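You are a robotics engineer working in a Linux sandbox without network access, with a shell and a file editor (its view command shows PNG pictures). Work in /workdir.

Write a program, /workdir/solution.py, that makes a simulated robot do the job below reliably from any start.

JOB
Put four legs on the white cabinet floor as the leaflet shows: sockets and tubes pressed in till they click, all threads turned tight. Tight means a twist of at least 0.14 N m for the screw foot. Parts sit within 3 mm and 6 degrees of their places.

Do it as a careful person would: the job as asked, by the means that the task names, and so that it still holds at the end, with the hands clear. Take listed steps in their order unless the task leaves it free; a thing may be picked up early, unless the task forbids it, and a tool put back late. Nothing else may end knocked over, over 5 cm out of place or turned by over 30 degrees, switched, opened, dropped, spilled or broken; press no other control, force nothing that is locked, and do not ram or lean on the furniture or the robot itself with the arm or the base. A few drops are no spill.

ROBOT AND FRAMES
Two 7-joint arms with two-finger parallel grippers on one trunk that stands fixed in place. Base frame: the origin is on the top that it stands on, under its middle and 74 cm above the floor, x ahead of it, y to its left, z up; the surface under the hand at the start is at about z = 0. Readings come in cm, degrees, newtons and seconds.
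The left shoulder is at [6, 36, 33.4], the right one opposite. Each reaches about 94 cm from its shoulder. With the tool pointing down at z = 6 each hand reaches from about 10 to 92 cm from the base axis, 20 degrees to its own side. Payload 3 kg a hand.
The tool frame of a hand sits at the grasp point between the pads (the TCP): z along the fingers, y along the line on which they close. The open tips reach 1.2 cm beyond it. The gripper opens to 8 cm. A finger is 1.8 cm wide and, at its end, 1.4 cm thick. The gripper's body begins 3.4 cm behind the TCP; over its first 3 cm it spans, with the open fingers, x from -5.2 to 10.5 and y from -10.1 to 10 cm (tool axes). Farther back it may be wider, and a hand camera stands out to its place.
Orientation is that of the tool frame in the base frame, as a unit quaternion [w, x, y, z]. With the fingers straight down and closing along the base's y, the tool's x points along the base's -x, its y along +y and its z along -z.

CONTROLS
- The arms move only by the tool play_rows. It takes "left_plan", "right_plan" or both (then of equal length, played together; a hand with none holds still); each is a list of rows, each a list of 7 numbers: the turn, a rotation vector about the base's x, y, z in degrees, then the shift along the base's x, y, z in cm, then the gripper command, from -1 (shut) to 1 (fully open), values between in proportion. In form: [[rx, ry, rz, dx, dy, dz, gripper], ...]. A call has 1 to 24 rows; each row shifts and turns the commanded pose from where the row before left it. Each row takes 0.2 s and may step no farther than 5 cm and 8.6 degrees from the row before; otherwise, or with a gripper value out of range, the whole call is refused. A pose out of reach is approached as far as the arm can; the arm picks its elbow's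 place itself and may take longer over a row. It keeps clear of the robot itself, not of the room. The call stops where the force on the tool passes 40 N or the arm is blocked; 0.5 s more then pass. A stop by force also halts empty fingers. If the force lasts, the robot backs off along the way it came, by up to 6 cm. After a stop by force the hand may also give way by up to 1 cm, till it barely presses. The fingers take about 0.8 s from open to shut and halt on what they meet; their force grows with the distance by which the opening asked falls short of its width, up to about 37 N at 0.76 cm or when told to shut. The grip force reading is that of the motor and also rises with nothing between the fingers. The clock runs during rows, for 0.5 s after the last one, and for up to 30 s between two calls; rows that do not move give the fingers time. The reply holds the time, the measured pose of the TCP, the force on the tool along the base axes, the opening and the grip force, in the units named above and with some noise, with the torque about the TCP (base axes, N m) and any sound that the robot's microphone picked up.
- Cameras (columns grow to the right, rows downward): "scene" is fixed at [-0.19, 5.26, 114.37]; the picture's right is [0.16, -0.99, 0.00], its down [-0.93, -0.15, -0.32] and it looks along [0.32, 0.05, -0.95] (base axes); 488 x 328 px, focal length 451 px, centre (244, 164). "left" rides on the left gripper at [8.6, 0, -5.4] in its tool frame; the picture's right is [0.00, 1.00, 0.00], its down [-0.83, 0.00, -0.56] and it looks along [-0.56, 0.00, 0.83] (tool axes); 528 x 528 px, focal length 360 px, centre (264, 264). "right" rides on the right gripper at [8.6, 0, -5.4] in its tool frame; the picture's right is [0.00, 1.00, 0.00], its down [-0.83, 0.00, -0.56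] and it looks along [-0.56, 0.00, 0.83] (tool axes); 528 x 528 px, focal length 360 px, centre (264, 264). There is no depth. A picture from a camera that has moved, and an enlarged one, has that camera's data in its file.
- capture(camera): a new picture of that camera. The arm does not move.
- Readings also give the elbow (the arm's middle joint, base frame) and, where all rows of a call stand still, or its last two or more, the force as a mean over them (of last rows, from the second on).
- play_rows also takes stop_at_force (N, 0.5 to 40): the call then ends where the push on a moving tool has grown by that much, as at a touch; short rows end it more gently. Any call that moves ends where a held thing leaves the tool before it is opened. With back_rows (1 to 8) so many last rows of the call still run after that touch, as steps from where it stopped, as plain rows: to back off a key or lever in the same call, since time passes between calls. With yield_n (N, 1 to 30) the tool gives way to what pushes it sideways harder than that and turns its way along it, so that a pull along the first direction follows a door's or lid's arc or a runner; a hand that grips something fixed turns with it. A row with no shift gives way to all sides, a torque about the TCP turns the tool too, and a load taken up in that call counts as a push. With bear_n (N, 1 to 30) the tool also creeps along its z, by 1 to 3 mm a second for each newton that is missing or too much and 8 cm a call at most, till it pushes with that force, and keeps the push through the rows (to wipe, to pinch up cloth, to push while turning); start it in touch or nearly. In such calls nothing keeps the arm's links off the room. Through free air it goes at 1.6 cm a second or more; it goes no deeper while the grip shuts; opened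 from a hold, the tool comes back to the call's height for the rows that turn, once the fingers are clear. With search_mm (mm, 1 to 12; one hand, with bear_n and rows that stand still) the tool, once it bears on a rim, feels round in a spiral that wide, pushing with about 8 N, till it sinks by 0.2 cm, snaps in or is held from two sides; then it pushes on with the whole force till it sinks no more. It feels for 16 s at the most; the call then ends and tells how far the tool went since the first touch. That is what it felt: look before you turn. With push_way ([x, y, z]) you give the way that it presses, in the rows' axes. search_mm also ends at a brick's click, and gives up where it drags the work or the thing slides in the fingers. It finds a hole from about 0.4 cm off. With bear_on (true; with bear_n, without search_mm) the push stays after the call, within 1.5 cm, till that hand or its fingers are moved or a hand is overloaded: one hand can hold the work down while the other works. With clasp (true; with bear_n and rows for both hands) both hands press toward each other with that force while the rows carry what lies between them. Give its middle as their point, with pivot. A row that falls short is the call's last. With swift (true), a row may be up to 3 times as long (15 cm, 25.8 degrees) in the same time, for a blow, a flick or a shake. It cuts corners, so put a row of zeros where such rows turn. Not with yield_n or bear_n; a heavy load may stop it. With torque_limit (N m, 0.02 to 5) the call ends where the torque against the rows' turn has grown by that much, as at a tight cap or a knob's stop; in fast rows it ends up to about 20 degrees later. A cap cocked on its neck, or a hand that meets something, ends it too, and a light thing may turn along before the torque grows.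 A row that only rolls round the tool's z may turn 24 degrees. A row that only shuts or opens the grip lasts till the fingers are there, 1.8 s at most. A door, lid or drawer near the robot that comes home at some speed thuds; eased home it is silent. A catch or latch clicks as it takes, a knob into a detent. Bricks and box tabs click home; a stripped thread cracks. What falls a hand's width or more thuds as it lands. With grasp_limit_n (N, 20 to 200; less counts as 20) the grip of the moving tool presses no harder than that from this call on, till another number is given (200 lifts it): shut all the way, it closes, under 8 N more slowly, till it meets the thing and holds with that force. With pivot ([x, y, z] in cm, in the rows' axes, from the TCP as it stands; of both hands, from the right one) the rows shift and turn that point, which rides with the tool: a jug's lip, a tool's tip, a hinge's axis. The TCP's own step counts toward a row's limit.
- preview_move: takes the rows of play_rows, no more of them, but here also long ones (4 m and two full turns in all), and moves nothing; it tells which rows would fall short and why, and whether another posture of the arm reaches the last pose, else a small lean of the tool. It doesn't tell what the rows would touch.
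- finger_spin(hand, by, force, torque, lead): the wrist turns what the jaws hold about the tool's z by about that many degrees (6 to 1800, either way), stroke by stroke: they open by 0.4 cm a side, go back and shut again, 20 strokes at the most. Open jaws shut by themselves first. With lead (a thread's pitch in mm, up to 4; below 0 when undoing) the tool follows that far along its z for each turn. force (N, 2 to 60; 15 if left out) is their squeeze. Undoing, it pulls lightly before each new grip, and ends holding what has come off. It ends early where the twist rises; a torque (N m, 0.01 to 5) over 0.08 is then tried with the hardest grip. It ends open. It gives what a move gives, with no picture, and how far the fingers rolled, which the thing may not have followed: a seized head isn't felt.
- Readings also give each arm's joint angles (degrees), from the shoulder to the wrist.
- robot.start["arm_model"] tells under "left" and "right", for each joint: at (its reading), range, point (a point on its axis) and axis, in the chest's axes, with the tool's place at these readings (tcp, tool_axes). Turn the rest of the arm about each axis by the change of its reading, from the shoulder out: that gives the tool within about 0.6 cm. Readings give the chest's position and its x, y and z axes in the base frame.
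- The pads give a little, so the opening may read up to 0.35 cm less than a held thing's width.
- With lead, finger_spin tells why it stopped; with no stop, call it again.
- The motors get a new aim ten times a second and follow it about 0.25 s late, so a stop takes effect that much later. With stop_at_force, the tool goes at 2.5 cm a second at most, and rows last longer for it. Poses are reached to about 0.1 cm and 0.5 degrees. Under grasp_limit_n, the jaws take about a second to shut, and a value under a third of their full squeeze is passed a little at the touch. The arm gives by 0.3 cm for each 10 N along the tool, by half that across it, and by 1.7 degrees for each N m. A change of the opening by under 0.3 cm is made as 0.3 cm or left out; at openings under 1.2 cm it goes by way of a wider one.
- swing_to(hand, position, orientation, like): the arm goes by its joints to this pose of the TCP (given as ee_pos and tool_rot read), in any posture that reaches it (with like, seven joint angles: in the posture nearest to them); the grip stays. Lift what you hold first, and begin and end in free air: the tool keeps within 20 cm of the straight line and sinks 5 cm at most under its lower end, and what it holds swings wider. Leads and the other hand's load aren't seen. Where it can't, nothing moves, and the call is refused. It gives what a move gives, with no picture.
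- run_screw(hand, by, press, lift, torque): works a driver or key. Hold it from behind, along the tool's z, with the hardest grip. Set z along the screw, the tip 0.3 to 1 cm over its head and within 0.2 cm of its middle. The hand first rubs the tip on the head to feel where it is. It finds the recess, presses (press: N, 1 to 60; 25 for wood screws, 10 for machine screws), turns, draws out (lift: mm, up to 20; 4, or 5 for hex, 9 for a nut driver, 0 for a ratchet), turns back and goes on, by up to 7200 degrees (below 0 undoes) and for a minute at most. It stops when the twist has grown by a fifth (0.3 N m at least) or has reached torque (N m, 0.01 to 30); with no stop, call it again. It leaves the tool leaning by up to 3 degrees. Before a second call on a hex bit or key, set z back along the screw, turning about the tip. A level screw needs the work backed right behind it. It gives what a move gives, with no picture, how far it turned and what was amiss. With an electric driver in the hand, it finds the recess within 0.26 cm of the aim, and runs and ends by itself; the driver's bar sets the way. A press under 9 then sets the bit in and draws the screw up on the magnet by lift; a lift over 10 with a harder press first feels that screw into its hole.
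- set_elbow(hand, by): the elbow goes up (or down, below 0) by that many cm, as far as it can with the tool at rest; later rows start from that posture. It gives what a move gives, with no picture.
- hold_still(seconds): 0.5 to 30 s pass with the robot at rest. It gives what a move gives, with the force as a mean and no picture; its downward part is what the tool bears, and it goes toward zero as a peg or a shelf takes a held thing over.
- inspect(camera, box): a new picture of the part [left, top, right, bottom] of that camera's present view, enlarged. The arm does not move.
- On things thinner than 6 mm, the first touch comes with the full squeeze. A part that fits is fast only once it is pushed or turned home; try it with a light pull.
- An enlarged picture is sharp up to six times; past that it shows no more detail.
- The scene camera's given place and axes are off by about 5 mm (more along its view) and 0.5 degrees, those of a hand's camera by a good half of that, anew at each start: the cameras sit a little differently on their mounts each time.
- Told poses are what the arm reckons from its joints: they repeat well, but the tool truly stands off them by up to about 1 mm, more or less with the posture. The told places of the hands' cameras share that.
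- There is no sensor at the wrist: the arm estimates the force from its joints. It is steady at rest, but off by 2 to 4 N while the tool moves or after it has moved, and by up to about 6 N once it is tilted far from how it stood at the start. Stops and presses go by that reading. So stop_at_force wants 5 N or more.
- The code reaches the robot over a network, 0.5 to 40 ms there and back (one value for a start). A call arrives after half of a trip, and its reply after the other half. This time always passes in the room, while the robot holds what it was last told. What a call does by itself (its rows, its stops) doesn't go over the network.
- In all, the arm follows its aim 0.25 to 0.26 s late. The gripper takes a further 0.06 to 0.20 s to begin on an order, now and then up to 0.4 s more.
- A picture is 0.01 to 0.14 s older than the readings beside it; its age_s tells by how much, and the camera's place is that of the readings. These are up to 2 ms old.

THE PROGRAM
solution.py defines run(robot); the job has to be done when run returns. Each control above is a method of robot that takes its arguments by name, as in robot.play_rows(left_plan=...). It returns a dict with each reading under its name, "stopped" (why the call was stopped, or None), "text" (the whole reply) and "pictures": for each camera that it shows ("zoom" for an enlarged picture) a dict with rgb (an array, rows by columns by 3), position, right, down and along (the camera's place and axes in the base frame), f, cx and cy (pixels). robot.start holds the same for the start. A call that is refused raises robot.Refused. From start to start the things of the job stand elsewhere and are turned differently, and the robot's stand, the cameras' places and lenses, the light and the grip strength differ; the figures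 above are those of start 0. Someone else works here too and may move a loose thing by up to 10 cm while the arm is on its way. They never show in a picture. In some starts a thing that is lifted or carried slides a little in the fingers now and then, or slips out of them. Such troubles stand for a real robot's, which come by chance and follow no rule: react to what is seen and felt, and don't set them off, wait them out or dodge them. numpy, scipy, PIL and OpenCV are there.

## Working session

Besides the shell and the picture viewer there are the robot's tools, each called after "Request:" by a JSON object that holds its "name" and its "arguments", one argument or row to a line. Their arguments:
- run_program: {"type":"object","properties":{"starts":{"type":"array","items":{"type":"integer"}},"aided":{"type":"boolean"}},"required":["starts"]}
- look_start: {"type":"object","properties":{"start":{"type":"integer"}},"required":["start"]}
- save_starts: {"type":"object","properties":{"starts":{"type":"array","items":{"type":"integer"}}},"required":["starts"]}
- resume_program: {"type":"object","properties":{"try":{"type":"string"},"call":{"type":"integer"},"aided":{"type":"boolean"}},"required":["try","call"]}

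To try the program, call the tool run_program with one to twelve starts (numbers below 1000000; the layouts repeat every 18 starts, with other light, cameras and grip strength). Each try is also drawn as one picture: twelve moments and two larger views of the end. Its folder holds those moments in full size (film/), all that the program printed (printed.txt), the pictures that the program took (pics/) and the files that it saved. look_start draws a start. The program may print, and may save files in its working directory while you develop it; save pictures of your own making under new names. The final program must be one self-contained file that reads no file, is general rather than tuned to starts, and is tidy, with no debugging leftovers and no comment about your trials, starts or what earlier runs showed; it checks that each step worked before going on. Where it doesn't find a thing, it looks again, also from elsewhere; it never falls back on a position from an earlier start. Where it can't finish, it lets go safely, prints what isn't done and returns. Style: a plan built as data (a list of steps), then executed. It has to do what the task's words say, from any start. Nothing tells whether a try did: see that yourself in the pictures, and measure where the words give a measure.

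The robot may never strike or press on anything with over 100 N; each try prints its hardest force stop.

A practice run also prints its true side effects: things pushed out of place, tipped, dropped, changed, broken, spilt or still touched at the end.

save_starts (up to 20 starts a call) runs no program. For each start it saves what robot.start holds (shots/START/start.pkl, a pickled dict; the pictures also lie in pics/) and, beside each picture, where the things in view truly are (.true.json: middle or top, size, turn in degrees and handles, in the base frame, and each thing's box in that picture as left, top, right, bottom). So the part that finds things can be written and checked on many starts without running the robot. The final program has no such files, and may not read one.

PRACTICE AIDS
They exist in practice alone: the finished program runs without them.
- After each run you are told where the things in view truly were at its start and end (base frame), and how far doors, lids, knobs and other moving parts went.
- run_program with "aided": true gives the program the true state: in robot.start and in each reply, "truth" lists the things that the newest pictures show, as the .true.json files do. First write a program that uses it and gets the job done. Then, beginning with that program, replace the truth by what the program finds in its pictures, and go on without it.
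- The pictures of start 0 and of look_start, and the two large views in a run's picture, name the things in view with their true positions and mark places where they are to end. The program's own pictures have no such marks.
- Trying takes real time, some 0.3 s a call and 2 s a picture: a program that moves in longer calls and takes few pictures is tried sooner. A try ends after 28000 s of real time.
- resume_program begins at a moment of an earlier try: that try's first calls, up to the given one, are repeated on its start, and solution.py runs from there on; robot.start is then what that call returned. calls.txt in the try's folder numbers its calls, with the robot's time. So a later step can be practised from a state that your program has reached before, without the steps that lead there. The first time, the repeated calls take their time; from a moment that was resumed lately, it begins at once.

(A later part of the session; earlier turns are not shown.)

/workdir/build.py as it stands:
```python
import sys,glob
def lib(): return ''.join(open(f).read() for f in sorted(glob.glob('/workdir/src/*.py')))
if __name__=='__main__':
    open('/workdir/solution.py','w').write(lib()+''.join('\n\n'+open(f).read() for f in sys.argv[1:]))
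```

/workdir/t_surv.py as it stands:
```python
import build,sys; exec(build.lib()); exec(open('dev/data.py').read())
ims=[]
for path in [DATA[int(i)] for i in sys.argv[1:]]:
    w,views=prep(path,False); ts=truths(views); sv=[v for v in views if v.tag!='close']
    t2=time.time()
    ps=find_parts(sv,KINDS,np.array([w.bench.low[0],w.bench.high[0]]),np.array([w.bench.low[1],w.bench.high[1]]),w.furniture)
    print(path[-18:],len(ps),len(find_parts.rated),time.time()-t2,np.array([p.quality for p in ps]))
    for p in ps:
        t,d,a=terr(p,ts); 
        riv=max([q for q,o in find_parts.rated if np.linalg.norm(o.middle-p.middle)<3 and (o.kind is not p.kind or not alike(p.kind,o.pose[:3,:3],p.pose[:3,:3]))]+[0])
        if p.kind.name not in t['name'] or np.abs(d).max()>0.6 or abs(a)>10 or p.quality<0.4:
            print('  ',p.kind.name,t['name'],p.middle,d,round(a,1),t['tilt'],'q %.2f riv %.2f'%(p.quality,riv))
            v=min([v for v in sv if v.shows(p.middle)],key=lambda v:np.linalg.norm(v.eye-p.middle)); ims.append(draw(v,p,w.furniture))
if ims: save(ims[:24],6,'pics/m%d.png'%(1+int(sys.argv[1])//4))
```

```bash
cd /workdir && cat src/g_grasps.py; cat dev/collect.py; cat dev/data.py
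```

```text
# --------------------------------------------------------------------------------------------
# Choosing how to take a part and how to put it down
# --------------------------------------------------------------------------------------------

STAND_OFF = 7.0     # the hand comes and goes along its fingers from this far
LIFT = 7.0
LET_GO = 1.6        # how much wider than a part the fingers open to let it go
LEAST_ROOM, AMPLE_ROOM = 0.15, 0.8
SPINS = np.arange(0.0, 360, 15)


@dataclass
class Grasp:
    """One way for an arm to take a part."""
    arm: Arm
    part: Part
    tool: np.ndarray        # the tool's pose in the part's frame as the fingers shut
    hold: np.ndarray        # the part's pose in the tool frame once they have shut
    width: float
    opening: float
    posture: np.ndarray     # the joints at the stand-off
    cost: float


def backed_off(tools, distance):
    return shifted(tools, -distance * tools[..., :3, 2])


def hand_room(solids, tools, openings):
    """Room round the fingers at each tool pose; the palm is to keep further off than they."""
    room, openings = np.full(len(tools), AMPLE_ROOM), np.broadcast_to(openings, len(tools))
    if len(tools):
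        room = clearance(solids, place_points(tools, finger_points(openings)), reach=2).min(-1)
    free = room > 0
    if free.any():
        palm = clearance(solids, place_points(tools[free], PALM), reach=3).min(-1)
        room[free] = np.minimum(room[free], palm / 1.5 - 0.2)
    return room


def slant_cost(directions):
    return (angle_between(directions, -UP) / 55) ** 2


def approach_cost(solids, tools, openings):
    """A cost for coming in to each tool pose at a slant or through a tight gap."""
    openings, room = np.broadcast_to(openings, len(tools)), np.full(len(tools), AMPLE_ROOM)
    for back, spare in ((0, 0), (1.2, 0), (2.6, 0), (4.5, 0), (STAND_OFF, 0.7)):
        free = room > LEAST_ROOM
        gaps = hand_room(solids, backed_off(tools[free], back), openings[free])
        room[free] = np.minimum(room[free], gaps - spare)
    return np.where(room > LEAST_ROOM, 6 * (AMPLE_ROOM - room) ** 2 + slant_cost(tools[:, :3, 2]), np.inf)


@functools.cache
def grips_on(kind):
    """Tool poses in a part's frame that put the pads on either side of its axis.

    With each come the hold that it gives, its width and cost, and a number that it shares
    with the grips that give the same hold. Where there is no room to reach well past the axis,
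    the ends of the pads will do.
    """
    found = []
    for (width, z, cost), (short, extra), pitch in itertools.product(
            kind.grips, ((0, 0), (0.5, 1.5), (0.9, 5)), np.arange(-165.0, 181, 15)):
        if short and not 40 < abs(pitch) < 140:
            continue
        rotations = tool_rotation(SPINS, pitch)
        tools = pose(z * UP - (PAD_MIDDLE + short) * rotations[..., 2], rotations)
        first = len(found)
        for tool in tools[hand_room(kind.solids + kind.ribs, tools, width + 0.3) > 0.1]:
            found.append((tool, np.linalg.inv(tools[0] if kind.round else tool), width, cost + extra,
                          first if kind.round else len(found)))
    return [np.array(column) for column in zip(*found)]


def spun_level(part):
    """A round part's pose, turned about its own axis till its y lies level."""
    axis = part.pose[:3, 2]
    return pose(part.middle, frame_from(axis, X if abs(axis[2]) > 0.98 else UP)[:, [1, 2, 0]])


def homes(space, kind, leg):
    """The poses in which a part sits right in a leg."""
    return space.floor @ pose(leg + kind.seat * UP, turn(UP, SPINS if kind.round else [0.0, 180.0]))


def open_spots(space, arm, part):
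    """A few level spots with room round them, well in from the bench's edges, and their costs."""
    board = space.furniture[1]
    spots = level_grid((15, 80), (-70, 70), -3, 3).reshape(-1, 3)
    from_edge, inland = board.distance(spots), -space.bench.distance(spots - 20 * UP)
    spots[:, 2] = np.where(from_edge < 0, board.high[2], 0)
    others = [solid for solid in space.obstacles(but=part) if solid not in (TABLE, board)]
    room = clearance(others, spots + UP, reach=12)
    reach = np.linalg.norm((spots - arm.chain.shoulder)[:, :2], axis=1)
    costs = (np.abs(reach - 52) / 15 + (12 - room) / 4 + np.maximum(0, 8 - from_edge) / 8
             + np.linalg.norm(spots - part.middle, axis=1) / 80 + space.random.random(len(spots)) / 3)
    costs[(np.abs(from_edge) < 4.5) | (room < 5.5) | (inland < 10)] = np.inf
    chosen = []
    while len(chosen) < 3 and np.isfinite(costs.min()):
        chosen.append((spots[np.argmin(costs)], costs.min()))
        costs[np.linalg.norm(spots - chosen[-1][0], axis=1) < 8] = np.inf
    return chosen


def resting_places(space, arm, part):
    """Poses for laying a part down in the open, as nearly upright as may be, and their costs."""
    kind, poses, costs = part.kind, [], []
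    for (spot, cost), tilt in itertools.product(open_spots(space, arm, part), kind.rests[:-1]):
        for yaw, way in itertools.product(SPINS[::2], (1, -1) if tilt else (1,)):
            rotation = turn(UP, yaw) @ turn(Y if kind.round else X, way * tilt)
            poses.append(pose(spot - (kind.points @ rotation[2]).min() * UP, rotation))
            costs.append(cost + tilt / 30)
    return np.reshape(poses, (-1, 4, 4)), np.array(costs)


def plan_release(space, arm, part, hold, width, targets, costs=0.0):
    """The best way to bring a held part down onto one of some poses and to draw back from it.

    The answer is the cost, that pose, and the joints for waiting above it; or None.
    """
    tools = targets @ np.linalg.inv(hold)
    steep = tools[:, 2, 2] < 0.1
    costs = np.broadcast_to(costs, len(tools))[steep]
    targets, tools, solids = targets[steep], tools[steep], space.obstacles(but=part)
    costs = costs + approach_cost(solids, tools, width + LET_GO)
    above = shifted(tools, (part.kind.entry + 3.5) * UP)
    free = np.isfinite(costs)
    free[free] = hand_room(solids, above[free], width) > 1
    found = space.best_posture(arm, above[free], costs[free], [tools[free], backed_off(tools[free], STAND_OFF)])
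    return found and (found[0], targets[free][found[1]], found[2][0])


def release_estimate(kind, holds, targets, costs):
    """For each hold, about what it costs to put the part down with the palm above the ground."""
    costs = np.broadcast_to(costs, len(targets))
    order = np.argsort(costs)
    order = order[np.unique(np.round(targets[order, 2, :3], 2) + 0.0, axis=0, return_index=True)[1]]
    tools = pose(rotation=targets[order, None, :3, :3]) @ np.linalg.inv(holds)
    ground = (targets[order, 2, :3] @ kind.points.T).min(1)
    heights = (tools[..., 2, :3] @ PALM[::2].T).min(-1) + tools[..., 2, 3] - ground[:, None]
    return np.where((heights > 0.5) & (tools[..., 2, 2] < 0.1),
                    slant_cost(tools[..., :3, 2]) + costs[order, None], np.inf).min(0, initial=np.inf)


def plan_grasp(space, arm, part, targets, target_costs=0.0, skews=(0,), fitting=True):
    """The best grasp by which an arm can take a part and bring it to one of some poses, or None.

    A skewed grasp meets a lying tube askew and lets the fingers turn it square as they shut.
    For fitting, the fingers have to be clear of the end that goes in.
    """
    if part.kind.round:
        part.pose = spun_level(part)
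    grips, holds, widths, costs, rows = grips_on(part.kind)
    onward = release_estimate(part.kind, holds, targets, target_costs)
    usable = np.isfinite(onward) & (grips[:, :3, 2] @ part.pose[2, :3] < -0.2)
    if fitting:
        usable &= (widths == part.kind.grips[0][0]) & (costs < 5)
    which, skew, spare = (grid.ravel() for grid in np.meshgrid(np.flatnonzero(usable), skews, [2.2, 1.0]))
    tools = part.pose @ grips[which]
    tools[:, :3, :3] = turn(UP, skew) @ tools[:, :3, :3]
    openings = np.minimum((widths[which] + 1.8 * np.abs(np.sin(np.radians(skew)))) / np.cos(np.radians(skew)) + spare, 8)
    total = costs[which] + onward[which] + np.abs(skew) / 10 + approach_cost(space.obstacles(), tools, openings)
    free = np.isfinite(total)
    lifted = hand_room(space.obstacles(but=part), shifted(tools[free], LIFT / 2 * UP), widths[which[free]])
    total[free] += np.where(lifted > 0.3, 0, np.inf)
    best, tried = None, 0
    while tried < (4 if best else 24) and np.isfinite(total).any():
        tried += 1
        free = np.argsort(total)[:min(120, np.isfinite(total).sum())]
        found = space.best_posture(arm, backed_off(tools[free], STAND_OFF), total[free],
                                   [tools[free], shifted(tools[free], LIFT * UP)])
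        if not found:
            total[free] = np.inf
            continue
        index = free[found[1]]
        grip = which[index]
        total[rows[which] == rows[grip]] = np.inf
        release = plan_release(space, arm, part, holds[grip], widths[grip], targets, target_costs)
        cost = found[0] - onward[grip] + release[0] if release else np.inf
        if cost < (best.cost if best else np.inf):
            best = Grasp(arm, part, np.linalg.inv(part.pose) @ tools[index], holds[grip],
                         widths[grip], openings[index], found[2][0], cost)
    return best
import pickle, time
def truth_pose(t):
    return pose(t['centre'])
def run(robot):
    w=Workspace(robot); log=[]; truth={}
    def note(r):
        for t in r.get('truth',[]): truth[(t['name'],round(t['centre'][0]/3),round(t['centre'][1]/3))]=t
    note(robot.start)
    def snap(arm,tag,**k):
        arm.call('hold_still',seconds=0.5)
        r=robot.capture(camera=arm.name); note(r)
        p=dict(r['pictures'][arm.name]); p['rgb']=cv2.imencode('.png',np.asarray(p['rgb']))[1]
        log.append(dict(tag=tag,arm=arm.name,picture=p,truth=r.get('truth'),joints=[a.joints for a in w.arms],tools=[a.tool for a in w.arms],openings=[a.opening for a in w.arms],**k))
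    L,R=w.arms
    c,r=L.bulk(); w.furniture=[box((15,60),(-80,80),(0,12)),box((48,80),(-38,44),(0,28)),screen_at(max(56,(c[:,1]+r).max()+2))]
    t0=time.time()
    for arm in w.arms:
        arm.move(shifted(arm.tool,UP*max(0,42-arm.tool[2,3])),4.5)
    w.park(R)
    w.aim_camera(L,np.array([[36,10,50.]]),np.array([36,10,0.])); snap(L,'first')
    fl=[t for t in truth.values() if 'floor' in t['name']][0]; lf=[t for t in truth.values() if 'leaflet' in t['name']][0]
    w.floor=pose([fl['centre'][0],fl['centre'][1],3.3]); F=w.floor[:3,3]*[1,1,0]
    w.furniture[-1]=screen_at(F[1]+65.5)
    for arm in w.arms:
        s=arm.chain.side
        for x,y,z in ((20,14,50),(20,42,50),(4,32,42),(-12,42,50),(-12,14,50)):
            try:
                w.aim_camera(arm,F+np.array([[x,y*s,z]]),F+np.array([x,y*s,0.])); snap(arm,'survey')
            except Setback as e: print('survey',x,y,e)
        if arm is L: w.park(arm)
    w.furniture=[s.moved(w.floor) for s in [FLOOR,BOARD]+HOLDERS+BRACKETS]+[s.moved(pose([*lf['centre'][:2],0],turn(UP,lf['yaw']+90.))) for s in LEAFLET.solids]+w.furniture[-1:]
    parts=[t for t in truth.values() if t['name'].split()[-1] in('socket','tube','foot')]
    parts=[t for i,t in enumerate(parts) if all(np.linalg.norm(np.subtract(t['centre'],u['centre']))>2 for u in parts[:i])]
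    w.furniture+=[cylinder(4.5,(0,t['foot_top_z'][1]),*t['centre'][:2]) for t in parts]
    print(len(parts),'parts',time.time()-t0)
    for arm in w.arms[::-1]:
        c=w.floor[:3,3]
        for off,rolls in (((-4,0,30),np.array([60.,90,120,240,270,300])),((-12,8*arm.chain.side,28),np.array([0.,30,330,150,180,210]))):
            try: w.aim_camera(arm,(c+off)[None],c,rolls=rolls); snap(arm,'floor')
            except Setback as e: print('floor',e)
        for t in sorted(parts,key=lambda t:t['centre'][0]):
            c=np.array(t['centre'])
            if np.sign(c[1]-w.floor[1,3])!=arm.chain.side: continue
            az,el=(g.ravel() for g in np.meshgrid(np.arange(0.,360,30),[52.,70]))
            dirs=np.stack([np.cos(np.radians(az))*np.cos(np.radians(el)),np.sin(np.radians(az))*np.cos(np.radians(el)),np.sin(np.radians(el))],1)
            dirs=dirs[clearance([s for a in w.arms for s in a.base]+w.furniture[:21]+CAMERA_POST,c+dirs[:,None]*np.linspace(5,24,8)[:,None]).min(1)>2.5]
            for k in range(2):
                try: w.aim_camera(arm,c+24*dirs,c); snap(arm,'close',at=c)
                except Setback as e: print('close',c,e); break
                d=-np.array(log[-1]['picture']['along']); dirs=dirs[angle_between(dirs,d)>42]
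        try: w.park(arm)
        except Setback as e: print('park',e); break
    print('done',time.time()-t0,len(log))
    st={k:v for k,v in robot.start.items() if k!='pictures'}
    pickle.dump(dict(start=st,log=log),open('data.pkl','wb'))
import pickle, glob, time, sys
from PIL import Image
class Stub:
    class Refused(Exception): pass
def load(path):
    d=pickle.load(open(path,'rb')); r=Stub(); r.start=d['start']; w=Workspace(r); views=[]
    for e in d['log']:
        for a,q,T,o in zip(w.arms,e['joints'],e['tools'],e['openings']): a.joints,a.tool,a.opening=q,T,o
        a=w.arms[e['arm']=='right']; p=dict(e['picture']); p['rgb']=cv2.imdecode(p['rgb'],1)
        v=View(p,a,w.other(a)); v.e=e; v.tag=e['tag']; views.append(v)
    return w,views
def truths(views,name=None):
    out=[]
    for v in views:
        for t in v.e['truth'] or []:
            if (name in t['name'] if name else t['name'].split()[-1] in('socket','tube','foot')) and all(np.linalg.norm(np.subtract(t['centre'],u['centre']))>1.5 for u in out): out.append(t)
    return out
def save(ims,cols,name='pics/m1.png'):
    ims=[np.clip(i,0,255).astype(np.uint8) for i in ims]; ims=[i if i.ndim==3 else np.dstack([i]*3) for i in ims]
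    while len(ims)%cols: ims.append(ims[0]*0)
    Image.fromarray(np.vstack([np.hstack(ims[i:i+cols]) for i in range(0,len(ims),cols)])).save(name)
DATA=sorted(glob.glob('/workdir/runs/*/data.pkl'))
np.set_printoptions(suppress=True,precision=2,linewidth=170)
def prep(path,close=True):
    w,views=load(path)
    sv=[v for v in views if v.tag!='close']
    fl=find_floor(views[0]); fl,err=calibrate(sv,fl); w.floor=fl
    for arm in w.arms: arm.white=white_of([v for v in sv if v.arm is arm],fl)
    t0=time.time()
    for v in sv: v.rate_pixels(fl)
    t1=time.time(); w.leaflet=find_leaflet(sv,fl); t2=time.time()
    for v in sv: v.rate_pixels(fl,leaflet=w.leaflet)
    w.bench=find_bench(sv,fl)
    for v in (views if close else sv): v.rate_pixels(fl,w.bench,w.leaflet)
    w.furniture=[s.moved(fl) for s in [FLOOR,BOARD]+HOLDERS+BRACKETS]+w.leaflet; w.screen=screen_at(w.bench.high[1]+5.5)
    w.times=(t1-t0,t2-t1)
    return w,views
def terr(p,ts):
    t=min(ts,key=lambda t:np.linalg.norm(p.middle-t['centre']))
    return t,p.middle-t['centre'],tilt_of(p.pose)-t['tilt']
def draw(v,p,occ=(),size=None,z=3):
    c=v.project(p.middle); h=size or int(6.5*v.focal/np.linalg.norm(v.eye-p.middle)); z=330/(2*h)
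    M=np.array([[z,0,165-z*c[0]],[0,z,165-z*c[1]]]); im=cv2.warpAffine(255*np.clip(v.rgb/255,0,1)**0.6,M,(330,330),flags=cv2.INTER_CUBIC)
    o=Outline(p,v,list(occ))
    if len(o.points):
        px=v.project(place_points(p.pose,o.points))*z+M[:,2]
        for q,out in zip(px,o.outer): cv2.circle(im,tuple(np.round(q*8).astype(int)),8,(255,0,0) if out else (0,255,255),-1,shift=3)
    return im
def world(path):
    d=pickle.load(open('dev/worlds.pkl','rb'))[path]; r=Stub(); r.start=d['start']; w=Workspace(r); S=lambda v:Solid(v['pose'],v['half'],v['rounding'])
    w.floor=d['floor']; w.bench=S(d['bench']); w.screen=screen_at(w.bench.high[1]+5.5)
    w.furniture=[s.moved(w.floor) for s in [FLOOR,BOARD]+HOLDERS+BRACKETS]+[S(v) for v in d['leaflet']]
    w.parts=[Part([k for k in KINDS if k.name==n][0],P) for n,P in d['parts']]
    for p in w.parts: p.pose=grounded(p,w.furniture)
    for a in w.arms: a.joints=PARKED.copy(); a.tool=a.chain.forward(a.joints)[0]
    return w
def gdesc(g):
    if not g: return '-'
    T=g.part.pose@g.tool; G=np.linalg.inv(g.hold); k=np.hypot(*G[:2,3])/max(np.hypot(*G[:2,2]),1e-6) if np.hypot(*G[:2,2])>0.01 else .3
    return 'c%.1f z%.1f s%.1f p%d slant%d o%.1f'%(g.cost,G[2,3]+k*G[2,2],k-.3,round(angle_between(G[:3,2],-UP)*np.sign(G[2,0]+1e-6)),round(angle_between(T[:3,2],-UP)),g.opening)
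```

View /workdir/start0/pics/000_scene.png

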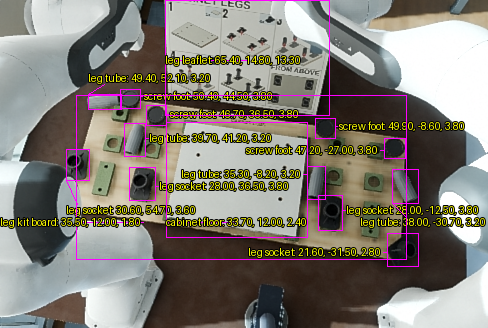

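```bash
cd /workdir && ls; ls dev runs; cat dev/fake.py; cat dev/t_surv.py dev/t_close.py; ls runs/015_start6 runs/015_start6/pics | head -50; cat runs/015_start6/printed.txt | head -80
```

```text
a.txt
a2.txt
b.txt
b2.txt
build.py
dev
mont.py
pics
runs
shots
solution.py
src
start0
t.py
t_all.sh
t_close.py
t_col.py
t_dims.py
t_kin.py
t_park.py
t_plan.py
t_surv.py
tab.py
dev:
base0.py
collect.py
data.py
fake.py
kin0.py
pic.py
wall.py
worlds.pkl

runs:
002_start1
003_start0
004_start0
006_start2
007_start0
008_start0
009_start0
010_start0
011_start6
012_start6
013_start6
014_start6
015_start6
016_start6
017_start6
018_start12
018_start2
018_start7
019_start15
020_start12
020_start13
020_start14
020_start15
020_start17
020_start2
020_start7
020_start9
# kinematic stand-in for the robot, to test planning offline
import pickle, json
class Fake:
    class Refused(Exception): pass
    def __init__(s,n):
        s.start=pickle.load(open(f'/workdir/shots/{n}/start.pkl','rb')); s.state=dict(s.start); s.state['stopped']=None; s.state['text']=''
        s.ch={k:Chain(s.start['arm_model'][k],np.array(s.start['chest position'])) for k in('left','right')}; s.t=0; s.n=0
    def set(s,h,q):
        T=s.ch[h].forward(np.array(q))[0]; x,y,z,w=Rotation.from_matrix(T[:3,:3]).as_quat()
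        s.state.update({h+'_ee_pos':T[:3,3],h+'_tool_rot':[w,x,y,z],h+'_joint angles':q}); return s.state
    def swing_to(s,hand,position,orientation,like):
        s.t+=1+np.abs(np.array(like)-s.state[hand+'_joint angles']).max()/43; s.n+=1
        return s.set(hand,like)
    def play_rows(s,left_plan=None,right_plan=None,**k):
        h='left' if left_plan else 'right'; rows=np.array(left_plan or right_plan); q=np.array(s.state[h+'_joint angles'])
        T=s.ch[h].forward(q)[0]; d=rows.sum(0); G=pose(T[:3,3]+d[3:6],Rotation.from_rotvec(d[:3],degrees=True).as_matrix()@T[:3,:3])
        s.state[h+'_opening']=4+4*rows[-1,6]; s.t+=.5+.2*len(rows)
        return s.set(h,s.ch[h].follow(q[None],G[None],10)[0][0,-1])
runs/015_start6:
calls.txt
film
film.png
pics
printed.txt
solution.py

runs/015_start6/pics:
082_right.json
082_right.png
096_right.json
096_right.png
097_scene.json
097_scene.png
100_scene.json
100_scene.png
103_scene.json
103_scene.png
106_scene.json
106_scene.png
109_scene.json
109_scene.png
foot [41.25 -4.53 16.59] F [ 2.4  1.6 -1.2] T [-0.12  0.35 -0.18] w 5.09 []
foot [41.24 -4.53 16.39] F [ 1.4  1.7 -0.7] T [-0.16  0.21 -0.23] w 5.09 []
foot [41.25 -4.53 16.2 ] F [ 1.4  1.5 -1.9] T [-0.17  0.21 -0.21] w 5.09 []
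foot [41.28 -4.54 15.94] F [ 1.8  1.9 -3.1] T [-0.32  0.32 -0.1 ] w 5.09 []
foot [41.24 -4.55 15.74] F [ 1.9  1.9 -1.1] T [-0.22  0.36 -0.16] w 5.09 []
foot [41.25 -4.55 15.55] F [ 3.1  2.1 -0.5] T [-0.29  0.52 -0.16] w 5.09 []
foot [41.27 -4.55 15.4 ] F [ 2.3  1.2 -1. ] T [-0.18  0.5  -0.11] w 5.09 []
foot [41.27 -4.53 15.18] F [ 2.2  1.1 -1.7] T [-0.21  0.52 -0.08] w 5.09 []
foot [41.29 -4.55 14.98] F [ 3.1  0.4 -1.9] T [-0.16  0.63 -0.06] w 5.09 []
foot [41.26 -4.54 14.71] F [ 2.9  0.7 -1.9] T [-0.2   0.65 -0.03] w 5.09 []
foot [41.26 -4.54 14.71] F [ 2.  -0.1  2.8] T [-0.21  0.68 -0.02] w 5.09 []
foot [41.26 -4.54 14.71] F [ 0.5 -1.3  8.1] T [-0.23  0.69 -0.03] w 5.09 []
[([46.7, 31.5, 3.8], -90.0, 0, [1.5, 6.1]), ([40.0, 58.4, 2.3], -56.0, 180, [0.0, 4.6]), ([41.2, -4.5, 12.9], 0.0, 0, [10.6, 15.2])]
spin [41.19 -4.54 14.48] F [ 1.2  1.  -2.1] T [-0.24  0.19 -0.15] w 6.52 ['fingers rolled: 360.0', 'strokes: 3']
 right p [41.19 -4.54 14.48] R [0.   0.11 0.34] F [ 1.2  1.  -2.1] T [-0.24  0.19 -0.15] w 6.52 gf 0.0 q [17.2, 6.9, 24.0, 142.8, -5.2, 31.1, 45.2] t 105.8
[([46.7, 31.5, 3.8], -90.0, 0, [1.5, 6.1]), ([40.0, 58.4, 2.3], -56.0, 180, [0.0, 4.6]), ([41.2, -4.5, 12.6], 0.0, 0, [10.4, 14.9])]
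spin [41.16 -4.52 14.21] F [ 0.2  1.8 -0.6] T [-0.21  0.13 -0.35] w 6.52 ['fingers rolled: 360.0', 'strokes: 3']
 right p [41.16 -4.52 14.21] R [0.23 0.34 0.34] F [ 0.2  1.8 -0.6] T [-0.21  0.13 -0.35] w 6.52 gf 0.1 q [20.3, 7.1, 20.9, 142.9, -4.1, 30.6, 44.3] t 133.5
[([46.7, 31.5, 3.8], -90.0, 0, [1.5, 6.1]), ([40.0, 58.4, 2.3], -56.0, 180, [0.0, 4.6]), ([41.2, -4.5, 12.3], 0.0, 0, [10.1, 14.6])]
spin [41.2  -4.55 13.91] F [ 3.1  0.9 -1.7] T [-0.32  0.23 -0.25] w 6.52 ['fingers rolled: 360.0', 'strokes: 3']
 right p [41.2  -4.55 13.91] R [0.69 0.34 0.46] F [ 3.1  0.9 -1.7] T [-0.32  0.23 -0.25] w 6.52 gf 0.0 q [22.2, 7.4, 19.0, 143.1, -3.5, 29.7, 43.6] t 161.3
[([46.7, 31.5, 3.8], -90.0, 0, [1.5, 6.1]), ([40.0, 58.4, 2.3], -56.0, 180, [0.0, 4.6]), ([41.2, -4.5, 12.0], 0.0, 0, [9.8, 14.3])]
spin [41.26 -4.51 13.5 ] F [2.2 1.5 0. ] T [-0.08  0.24 -0.07] w 6.59 ['fingers rolled: 360.0', 'strokes: 3']
 right p [41.26 -4.51 13.5 ] R [ 0.48  0.   60.77] F [2.2 1.5 0. ] T [-0.08  0.24 -0.07] w 6.59 gf 0.1 q [17.3, 8.5, 23.6, 142.9, -5.9, 29.4, -15.0] t 195.9
[([46.7, 31.5, 3.8], -90.0, 0, [1.5, 6.1]), ([40.0, 58.4, 2.3], -56.0, 180, [0.0, 4.6]), ([41.2, -4.5, 11.7], 0.0, 0, [9.5, 14.0])]cat: dev/t_surv.py: No such file or directory
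cat: dev/t_close.py: No such file or directory
```

```bash
cd /workdir && cat t_surv.py t_close.py t_plan.py; ls runs/007_start0/pics runs/009_start0/pics runs/012_start6/pics runs/014_start6/pics; cat runs/007_start0/printed.txt | head -60
```

```text
import build,sys; exec(build.lib()); exec(open('dev/data.py').read())
ims=[]
for path in [DATA[int(i)] for i in sys.argv[1:]]:
    w,views=prep(path,False); ts=truths(views); sv=[v for v in views if v.tag!='close']
    t2=time.time()
    ps=find_parts(sv,KINDS,np.array([w.bench.low[0],w.bench.high[0]]),np.array([w.bench.low[1],w.bench.high[1]]),w.furniture)
    print(path[-18:],len(ps),len(find_parts.rated),time.time()-t2,np.array([p.quality for p in ps]))
    for p in ps:
        t,d,a=terr(p,ts); 
        riv=max([q for q,o in find_parts.rated if np.linalg.norm(o.middle-p.middle)<3 and (o.kind is not p.kind or not alike(p.kind,o.pose[:3,:3],p.pose[:3,:3]))]+[0])
        if p.kind.name not in t['name'] or np.abs(d).max()>0.6 or abs(a)>10 or p.quality<0.4:
            print('  ',p.kind.name,t['name'],p.middle,d,round(a,1),t['tilt'],'q %.2f riv %.2f'%(p.quality,riv))
            v=min([v for v in sv if v.shows(p.middle)],key=lambda v:np.linalg.norm(v.eye-p.middle)); ims.append(draw(v,p,w.furniture))
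if ims: save(ims[:24],6,'pics/m%d.png'%(1+int(sys.argv[1])//4))
import build,sys; exec(build.lib()); exec(open('dev/data.py').read())
ims=[]
for path in [DATA[int(i)] for i in sys.argv[1:]]:
    w,views=prep(path); ts=truths(views); print(path[-18:])
    for t in ts:
        c=np.array(t['centre']); vs=[v for v in views if v.tag=='close' and np.linalg.norm(v.e['at']-c)<1]
        kind=[k for k in KINDS if k.name in t['name']][0]
        if not vs: print('  no view',t['name'],c); continue
        t0=time.time(); ps=find_parts(vs,KINDS,c[0]+np.array([-3,3]),c[1]+np.array([-3,3]),w.furniture)
        if not ps: print('  NONE',t['name'],c); continue
        p=ps[0]; _,d,a=terr(p,[t])
        riv=max([q for q,o in find_parts.rated if (o.kind is not p.kind or not alike(p.kind,o.pose[:3,:3],p.pose[:3,:3]))]+[0])
        bad=p.kind is not kind or np.abs(d).max()>0.3 or abs(a)>4
        print('  ',p.kind.name,t['name'],p.middle,d,round(a,1),t['tilt'],'q %.2f riv %.2f'%(p.quality,riv),len(vs),len(find_parts.rated),'%.1fs'%(time.time()-t0),'BAD' if bad else '')
        ims.append([draw(v,p,w.furniture) for v in (vs*2)[:2]]+[-10*bad+p.quality-riv])
ims.sort(key=lambda e:e[2])
save([i for e in ims[:12] for i in e[:2]],6,'pics/m%d.png'%(1+int(sys.argv[1])//4))
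import build; exec(build.lib()); exec(open('dev/data.py').read())
for path in [DATA[int(i)] for i in sys.argv[1:]]:
    w=world(path); print(path[-18:],w.floor[:3,3])
    for kind in KINDS:
        ps=[p for p in w.parts if p.kind is kind]; ps.sort(key=lambda p:(p.middle[1]>w.floor[1,3],p.middle[0]))
        for p,leg in zip(ps,LEG_PLACES[[0,2,1,3]]):
            t0=time.time(); gs=[plan_grasp(w,a,p,homes(w,kind,leg)) for a in w.arms]; t1=time.time(); extra=''
            if not any(g and g.cost<9 for g in gs):
                pass
                extra+=' aside '+str([gdesc(plan_grasp(w,a,p,*resting_places(w,a,p),fitting=False)) for a in w.arms])
                if "['-', '-']" in extra: extra+=' skew '+str([gdesc(plan_grasp(w,a,p,*resting_places(w,a,p),fitting=False,skews=(-40,-20,20,40))) for a in w.arms])
            if extra or kind is TUBE and tilt_of(p.pose)>20: print('  ',kind.name,p.middle.round(1),round(tilt_of(p.pose)),' | '.join(map(gdesc,gs)),'%.1fs'%(t1-t0),extra,'%.1fs'%(time.time()-t1) if extra else '')
            p.pose=homes(w,kind,leg)[0]; p.fitted=True
runs/007_start0/pics:
000_left.json
000_left.png
000_right.json
000_right.png
000_scene.json
000_scene.png
009_right.json
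009_right.png
012_right.json
012_right.png
014_right.json
014_right.png
015_zoom.json
015_zoom.png
019_zoom.json
019_zoom.png
021_zoom.json
021_zoom.png
023_zoom.json
023_zoom.png
028_right.json
028_right.png
031_right.json
031_right.png
049_scene.json
049_scene.png
052_right.json
052_right.png
053_scene.json
053_scene.png

runs/009_start0/pics:
060_right.json
060_right.png
066_right.json
066_right.png
069_right.json
069_right.png
073_right.json
073_right.png
075_right.json
075_right.png
079_right.json
079_right.png
082_right.json
082_right.png
083_scene.json
083_scene.png
085_scene.json
085_scene.png
088_scene.json
088_scene.png
114_scene.json
114_scene.png
115_right.json
115_right.png
118_right.json
118_right.png
119_scene.json
119_scene.png

runs/012_start6/pics:
000_left.json
000_left.png
000_right.json
000_right.png
000_scene.json
000_scene.png
028_right.json
028_right.png
054_right.json
054_right.png
055_scene.json
055_scene.png

runs/014_start6/pics:
063_right.json
063_right.png
065_right.json
065_right.png
067_right.json
067_right.png
069_right.json
069_right.png
072_right.json
072_right.png
074_right.json
074_right.png
076_right.json
076_right.png
078_right.json
078_right.png
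swing [-13.3 -36.4  -1.4 150.3  -0.9  66.1 -14.1] None real 1.2
 left p [39.96 45.02 35.  ] R [ 0.   -0.11  0.  ] F [2.4 1.1 1.4] T [0.02 0.17 0.  ] w 7.99 gf 0.0 q [-12.6, -36.5, -2.0, 150.4, -1.3, 66.0, -13.7] t 1.6
swing [ 40.8 -27.7   7.3 168.3   5.4  39.3  43.1] None real 1.9
 right p [ 27.99 -12.53  19.98] R [0.   0.11 0.  ] F [0.7 1.1 2.3] T [-0.04  0.16  0.03] w 7.99 gf 0.0 q [39.3, -27.8, 9.1, 168.3, 6.8, 39.5, 42.1] t 4.4
grip 5.99 0.1 [0.7 1.1 2.2] []
grip 3.91 36.7 [0.5 1.1 1.8] []
 right p [ 28.   -12.58   4.88] R [-0.23  0.34  0.  ] F [0.5 1.1 1.8] T [-0.03  0.05  0.1 ] w 3.91 gf 36.7 q [35.8, 8.7, 7.2, 167.6, -13.1, 4.2, 56.0] t 10.6
 right p [ 27.93 -12.51  22.03] R [-0.23  0.34  0.  ] F [-1.3  1.1 -0.6] T [-0.15 -0.05 -0.11] w 3.91 gf 37.0 q [35.7, -31.3, 12.9, 166.8, 9.7, 44.7, 39.9] t 11.9
swing [  12.3  -25.1    4.6  158.2   69.3   55.  -120.4] None real 3.4
 left p [40.1  14.39 28.76] R [-39.91 -39.78 -83.62] F [0.9 1.7 0.9] T [-0.03  0.17 -0.06] w 7.99 gf 0.0 q [12.2, -25.0, 4.8, 158.1, 69.3, 55.1, -120.5] t 16.7
swing [   7.8   -4.6   -3.1  158.2   87.7   75.2 -152.7] None real 1.6
 left p [40.16 15.42 22.22] R [-59.07 -58.66 -75.43] F [0.  0.9 0. ] T [-0.04 -0.15  0.06] w 7.99 gf 0.1 q [8.6, -4.4, -4.1, 158.0, 87.3, 75.3, -152.6] t 18.3
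swing [  15.4   26.     1.9   96.2   37.5  100.1 -140.5] None real 2.8
 left p [52.86  7.45 27.51] R [ -71.6   -19.28 -134.82] F [-1.3  1.  -1. ] T [-0.16 -0.12  0.09] w 7.99 gf 0.1 q [15.7, 26.0, 1.6, 96.2, 37.6, 100.2, -140.9] t 20.9
swing [-16.5 -36.4   1.4 150.3   0.9  66.1 -15.7] None real 4.1
 left p [40.03 45.   34.98] R [-0.23  0.    0.11] F [ 2.1 -0.1 -0.3] T [0.07 0.09 0.06] w 7.99 gf 0.0 q [-16.6, -36.3, 1.5, 150.2, 1.2, 66.1, -15.7] t 24.6
 [41.27  0.23  6.44] F [-0.3 -0.3  4.1] T [-0.09  0.16 -0.18] w 3.91 []
 [41.28  0.24  6.43] F [-0.7 -1.   6.8] T [-0.1   0.22 -0.16] w 3.91 []
 [41.3   0.25  6.42] F [-1.1 -1.4  9.5] T [-0.2   0.29 -0.16] w 3.91 []
 [41.31  0.26  6.42] F [-2.5 -2.2 12.2] T [-0.22  0.19 -0.17] w 3.91 []
 [41.31  0.27  6.41] F [-1.  -2.  13.3] T [-0.22  0.04 -0.23] w 3.91 []
 [41.31  0.27  6.41] F [-3.3 -4.  19.2] T [-0.29  0.06 -0.18] w 3.91 []
 [41.31  0.28  6.41] F [-3.3 -4.2 21. ] T [-0.31  0.06 -0.23] w 3.91 []
 [41.29  0.28  6.41] F [-4.4 -5.1 23.9] T [-0.34  0.06 -0.18] w 3.91 []
 [41.29  0.29  6.41] F [-4.9 -5.7 26.3] T [-0.37  0.05 -0.2 ] w 3.91 []
 [41.3   0.3   6.41] F [-5.5 -6.3 28.6] T [-0.4   0.06 -0.2 ] w 3.91 []
 [41.3   0.3   6.41] F [-6.6 -4.8 30.7] T [-0.35  0.05 -0.24] w 3.91 []
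 [41.31  0.31  6.4 ] F [-7.9 -5.9 35.5] T [-0.42  0.07 -0.24] w 3.91 []
stopped stopped in row 1 (right hand): the force on the tool passed its limit at 40 N (the readings are from after the stop); the commanded pose is now the measured one
 [41.31  0.35  6.37] F [-0.2  1.   1.7] T [-0.05 -0.01 -0.11] w 3.91 ['stops so far: 1, the hardest at 40 N', 'stopped in row 1 (right hand): the force on the tool passed its limit at 40 N (the readings are from after the stop); the commanded pose is now the measured one']
[([28.0, 36.5, 3.8], -90.0, 0, [1.8, 5.9]), ([30.6, 54.7, 3.6], -80.0, 0, [1.5, 5.7]), ([41.3, 0.4, 5.4], -90.0, 0, [3.3, 7.5]), ([21.6, -31.5, 2.8], -142.0, 24, [-1.0, 6.5])]
grip 5.99 0.0 [-0.1  0.8  1.5] ['stops so far: 1, the hardest at 40 N']
[([28.0, 36.5, 3.8], -90.0, 0, [1.8, 5.9]), ([30.6, 54.7, 3.6], -80.0, 0, [1.5, 5.7]), ([41.1, 0.8, 5.1], -92.0, 11, [2.4, 7.8]), ([21.6, -31.5, 2.8], -142.0, 24, [-1.0, 6.5])]
```

```bash
cd /workdir && sed -n '/^def run/,$p' runs/016_start6/solution.py; cat runs/016_start6/printed.txt | head -40; sed -n '/^def run/,$p' runs/017_start6/solution.py; cat runs/017_start6/printed.txt | head -40; cat mont.py
```

```text
def run(robot):
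    L=Arm(robot,'right'); L.g=-1
    for tq in (0.2,0.2,0.3,0.45,0.7,1.0):
        r=robot.finger_spin(hand='right',by=240,lead=3,force=15,torque=tq); L.read(r); rep(L,r,'spin %g'%tq); tr(robot)
spin 0.2 [41.29 -4.43 13.47] F [ 1.7  1.1 -0.4] T [-0.16  0.25 -0.18] w 6.55 ['fingers rolled: 1.0', 'strokes: 2', 'stopped: the twist at the wrist rose to the torque asked for']
[('foot', [41.2, -4.5, 11.7], 3.0, [9.5, 14.0])]
spin 0.2 [41.24 -4.52 13.47] F [ 2.2  1.7 -1. ] T [-0.34  0.23 -0.21] w 6.5 ['fingers rolled: 2.0', 'strokes: 2', 'stopped: the twist at the wrist rose to the torque asked for']
[('foot', [41.2, -4.5, 11.7], 2.0, [9.5, 14.0])]
spin 0.3 [41.25 -4.47 13.46] F [ 1.8  0.5 -0.1] T [-0.03  0.33 -0.25] w 6.5 ['fingers rolled: 2.0', 'strokes: 2', 'stopped: the twist at the wrist rose to the torque asked for']
[('foot', [41.2, -4.5, 11.7], 1.0, [9.5, 14.0])]
spin 0.45 [41.2  -4.44 13.45] F [ 0.6  1.6 -1. ] T [-0.02  0.14 -0.17] w 6.57 ['fingers rolled: 2.0', 'strokes: 2', 'stopped: the twist at the wrist rose to the torque asked for']
[('foot', [41.2, -4.5, 11.7], 1.0, [9.5, 14.0])]
spin 0.7 [41.33 -4.43 13.44] F [ 0.6  1.3 -1.8] T [-0.26  0.17 -0.23] w 6.59 ['fingers rolled: 2.0', 'strokes: 2', 'stopped: the twist at the wrist rose to the torque asked for']
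[('foot', [41.2, -4.5, 11.7], 4.0, [9.5, 14.0])]
spin 1 [41.25 -4.51 13.5 ] F [ 0.7  2.  -0.5] T [-0.26  0.21 -0.1 ] w 6.61 ['fingers rolled: 240.0', 'strokes: 2']
[('foot', [41.2, -4.5, 11.7], 0.0, [9.5, 14.0])]
def run(robot):
    L=Arm(robot,'right'); L.g=0.6
    r=robot.finger_spin(hand='right',by=300,lead=3,force=15); L.read(r); rep(L,r,'spin'); print(yaw(L),tr(robot))
    L.go(L.p,down(40)); grip(L,-1); print(yaw(L),L.T[2],tr(robot))
    for d in (10,10,10,10,5,5,3,3,3,3,3,3,3,3,3):
        r=L.play([[0,0,-d,0,0,-0.3*d/360,-1]]); print(yaw(L),L.T[2],L.F,L.w,tr(robot),extra(r))
    grip(L,0.7); print(yaw(L),L.T[2],tr(robot))
spin [41.22 -4.53 13.75] F [-0.2  1.5 -1.1] T [-0.27  0.08 -0.36] w 6.54 ['fingers rolled: 300.0', 'strokes: 3']
60.1 [('cket', 4.3, -90.0), ('tube', 8.3, -90.0), ('foot', 11.8, 60.0)]
grip 5.07 40.6 [ 0.4  1.8 -1.9] []
40.1 -0.15 [('cket', 4.3, -90.0), ('tube', 8.3, -90.0), ('foot', 11.8, 60.0)]
30.2 -0.15 [ 1.9  1.7 -0.3] 5.07 [('cket', 4.3, -90.0), ('tube', 8.3, -90.0), ('foot', 11.8, 50.0)] []
20.1 -0.17 [ 1.   2.4 -0.7] 5.07 [('cket', 4.3, -90.0), ('tube', 8.3, -90.0), ('foot', 11.8, 40.0)] []
10.1 -0.13 [ 1.   3.6 -1.5] 5.07 [('cket', 4.3, -90.0), ('tube', 8.3, -90.0), ('foot', 11.8, 30.0)] []
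0.3 -0.09 [ 3.   0.7 -1.2] 5.07 [('cket', 4.3, -90.0), ('tube', 8.3, -90.0), ('foot', 11.7, 20.0)] []
-4.6 -0.04 [ 0.8  1.8 -0.6] 5.07 [('cket', 4.3, -90.0), ('tube', 8.3, -90.0), ('foot', 11.7, 15.0)] []
-9.5 -0.12 [ 1.1  3.1 -0.5] 5.07 [('cket', 4.3, -90.0), ('tube', 8.3, -90.0), ('foot', 11.7, 10.0)] []
-12.5 -0.05 [ 1.2  1.6 -0.3] 5.07 [('cket', 4.3, -90.0), ('tube', 8.3, -90.0), ('foot', 11.7, 7.0)] []
-15.3 0.01 [ 2.3  1.6 -0.6] 5.07 [('cket', 4.3, -90.0), ('tube', 8.3, -90.0), ('foot', 11.7, 4.0)] []
-18.2 0.03 [ 1.9  1.3 -1.7] 5.07 [('cket', 4.3, -90.0), ('tube', 8.3, -90.0), ('foot', 11.7, 1.0)] []
-19.7 0.88 [ 2.2  1.9 -2. ] 5.07 [('cket', 4.3, -90.0), ('tube', 8.3, -90.0), ('foot', 11.7, 0.0)] []
-22.8 1.02 [-0.5  0.3 -0.2] 5.09 [('cket', 4.3, -90.0), ('tube', 8.3, -90.0), ('foot', 11.7, 0.0)] []
-26.0 0.89 [-0.8 -1.3  0.7] 5.07 [('cket', 4.3, -90.0), ('tube', 8.3, -90.0), ('foot', 11.7, 0.0)] []
-29.5 0.56 [ 0.3  0.9 -1.2] 5.05 [('cket', 4.3, -90.0), ('tube', 8.3, -90.0), ('foot', 11.7, 0.0)] []
-32.3 0.69 [ 1.1  0.7 -0.4] 5.04 [('cket', 4.3, -90.0), ('tube', 8.3, -90.0), ('foot', 11.7, 0.0)] []
-34.8 1.03 [ 2.2  0.3 -0.7] 5.04 [('cket', 4.3, -90.0), ('tube', 8.3, -90.0), ('foot', 11.7, 0.0)] []
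grip 6.82 0.0 [ 0.5  1.3 -0.7] []
-36.8 -0.23 [('cket', 4.3, -90.0), ('tube', 8.3, -90.0), ('foot', 11.7, 0.0)]
import sys
from PIL import Image, ImageDraw
def mont(files,out,cols=3,scale=1.0):
    ims=[Image.open(f).convert('RGB') for f in files]
    w=int(max(i.width for i in ims)*scale);h=int(max(i.height for i in ims)*scale)
    rows=(len(ims)+cols-1)//cols
    W=Image.new('RGB',(w*cols,h*rows))
    for j,im in enumerate(ims):
        im=im.resize((int(im.width*scale),int(im.height*scale)),Image.LANCZOS)
        ImageDraw.Draw(im).text((3,3),files[j].split('/')[-1],fill=(255,255,0))
        W.paste(im,((j%cols)*w,(j//cols)*h))
    W.save(out)
if __name__=='__main__':
    mont(sys.argv[4:],sys.argv[1],int(sys.argv[2]),float(sys.argv[3]))
```

```bash
cd /workdir && python mont.py pics/m1.png 4 0.75 runs/007_start0/pics/{012,014,028,031}_right.png runs/009_start0/pics/{066,069,079,118}_right.png runs/014_start6/pics/{074,078}_right.png runs/015_start6/pics/{082,096}_right.png; tail -30 runs/015_start6/calls.txt | cut -c1-200
```

```text
60 64.6 s play_rows
61 64.6 s capture
62 65.3 s play_rows
63 65.3 s capture
64 66.9 s play_rows
65 68.3 s play_rows
66 69.0 s play_rows
67 69.1 s capture
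68 69.8 s play_rows
69 70.5 s play_rows
70 71.2 s play_rows
71 72.0 s play_rows
72 72.7 s play_rows
73 73.4 s play_rows
74 74.1 s play_rows
75 74.8 s play_rows
76 75.5 s play_rows
77 76.3 s play_rows
78 77.0 s play_rows
79 77.7 s play_rows
80 77.7 s capture
81 77.8 s capture
82 105.8 s finger_spin
83 105.8 s capture
84 133.5 s finger_spin
85 133.5 s capture
86 161.3 s finger_spin
87 161.3 s capture
88 195.9 s finger_spin
89 195.9 s capture
```

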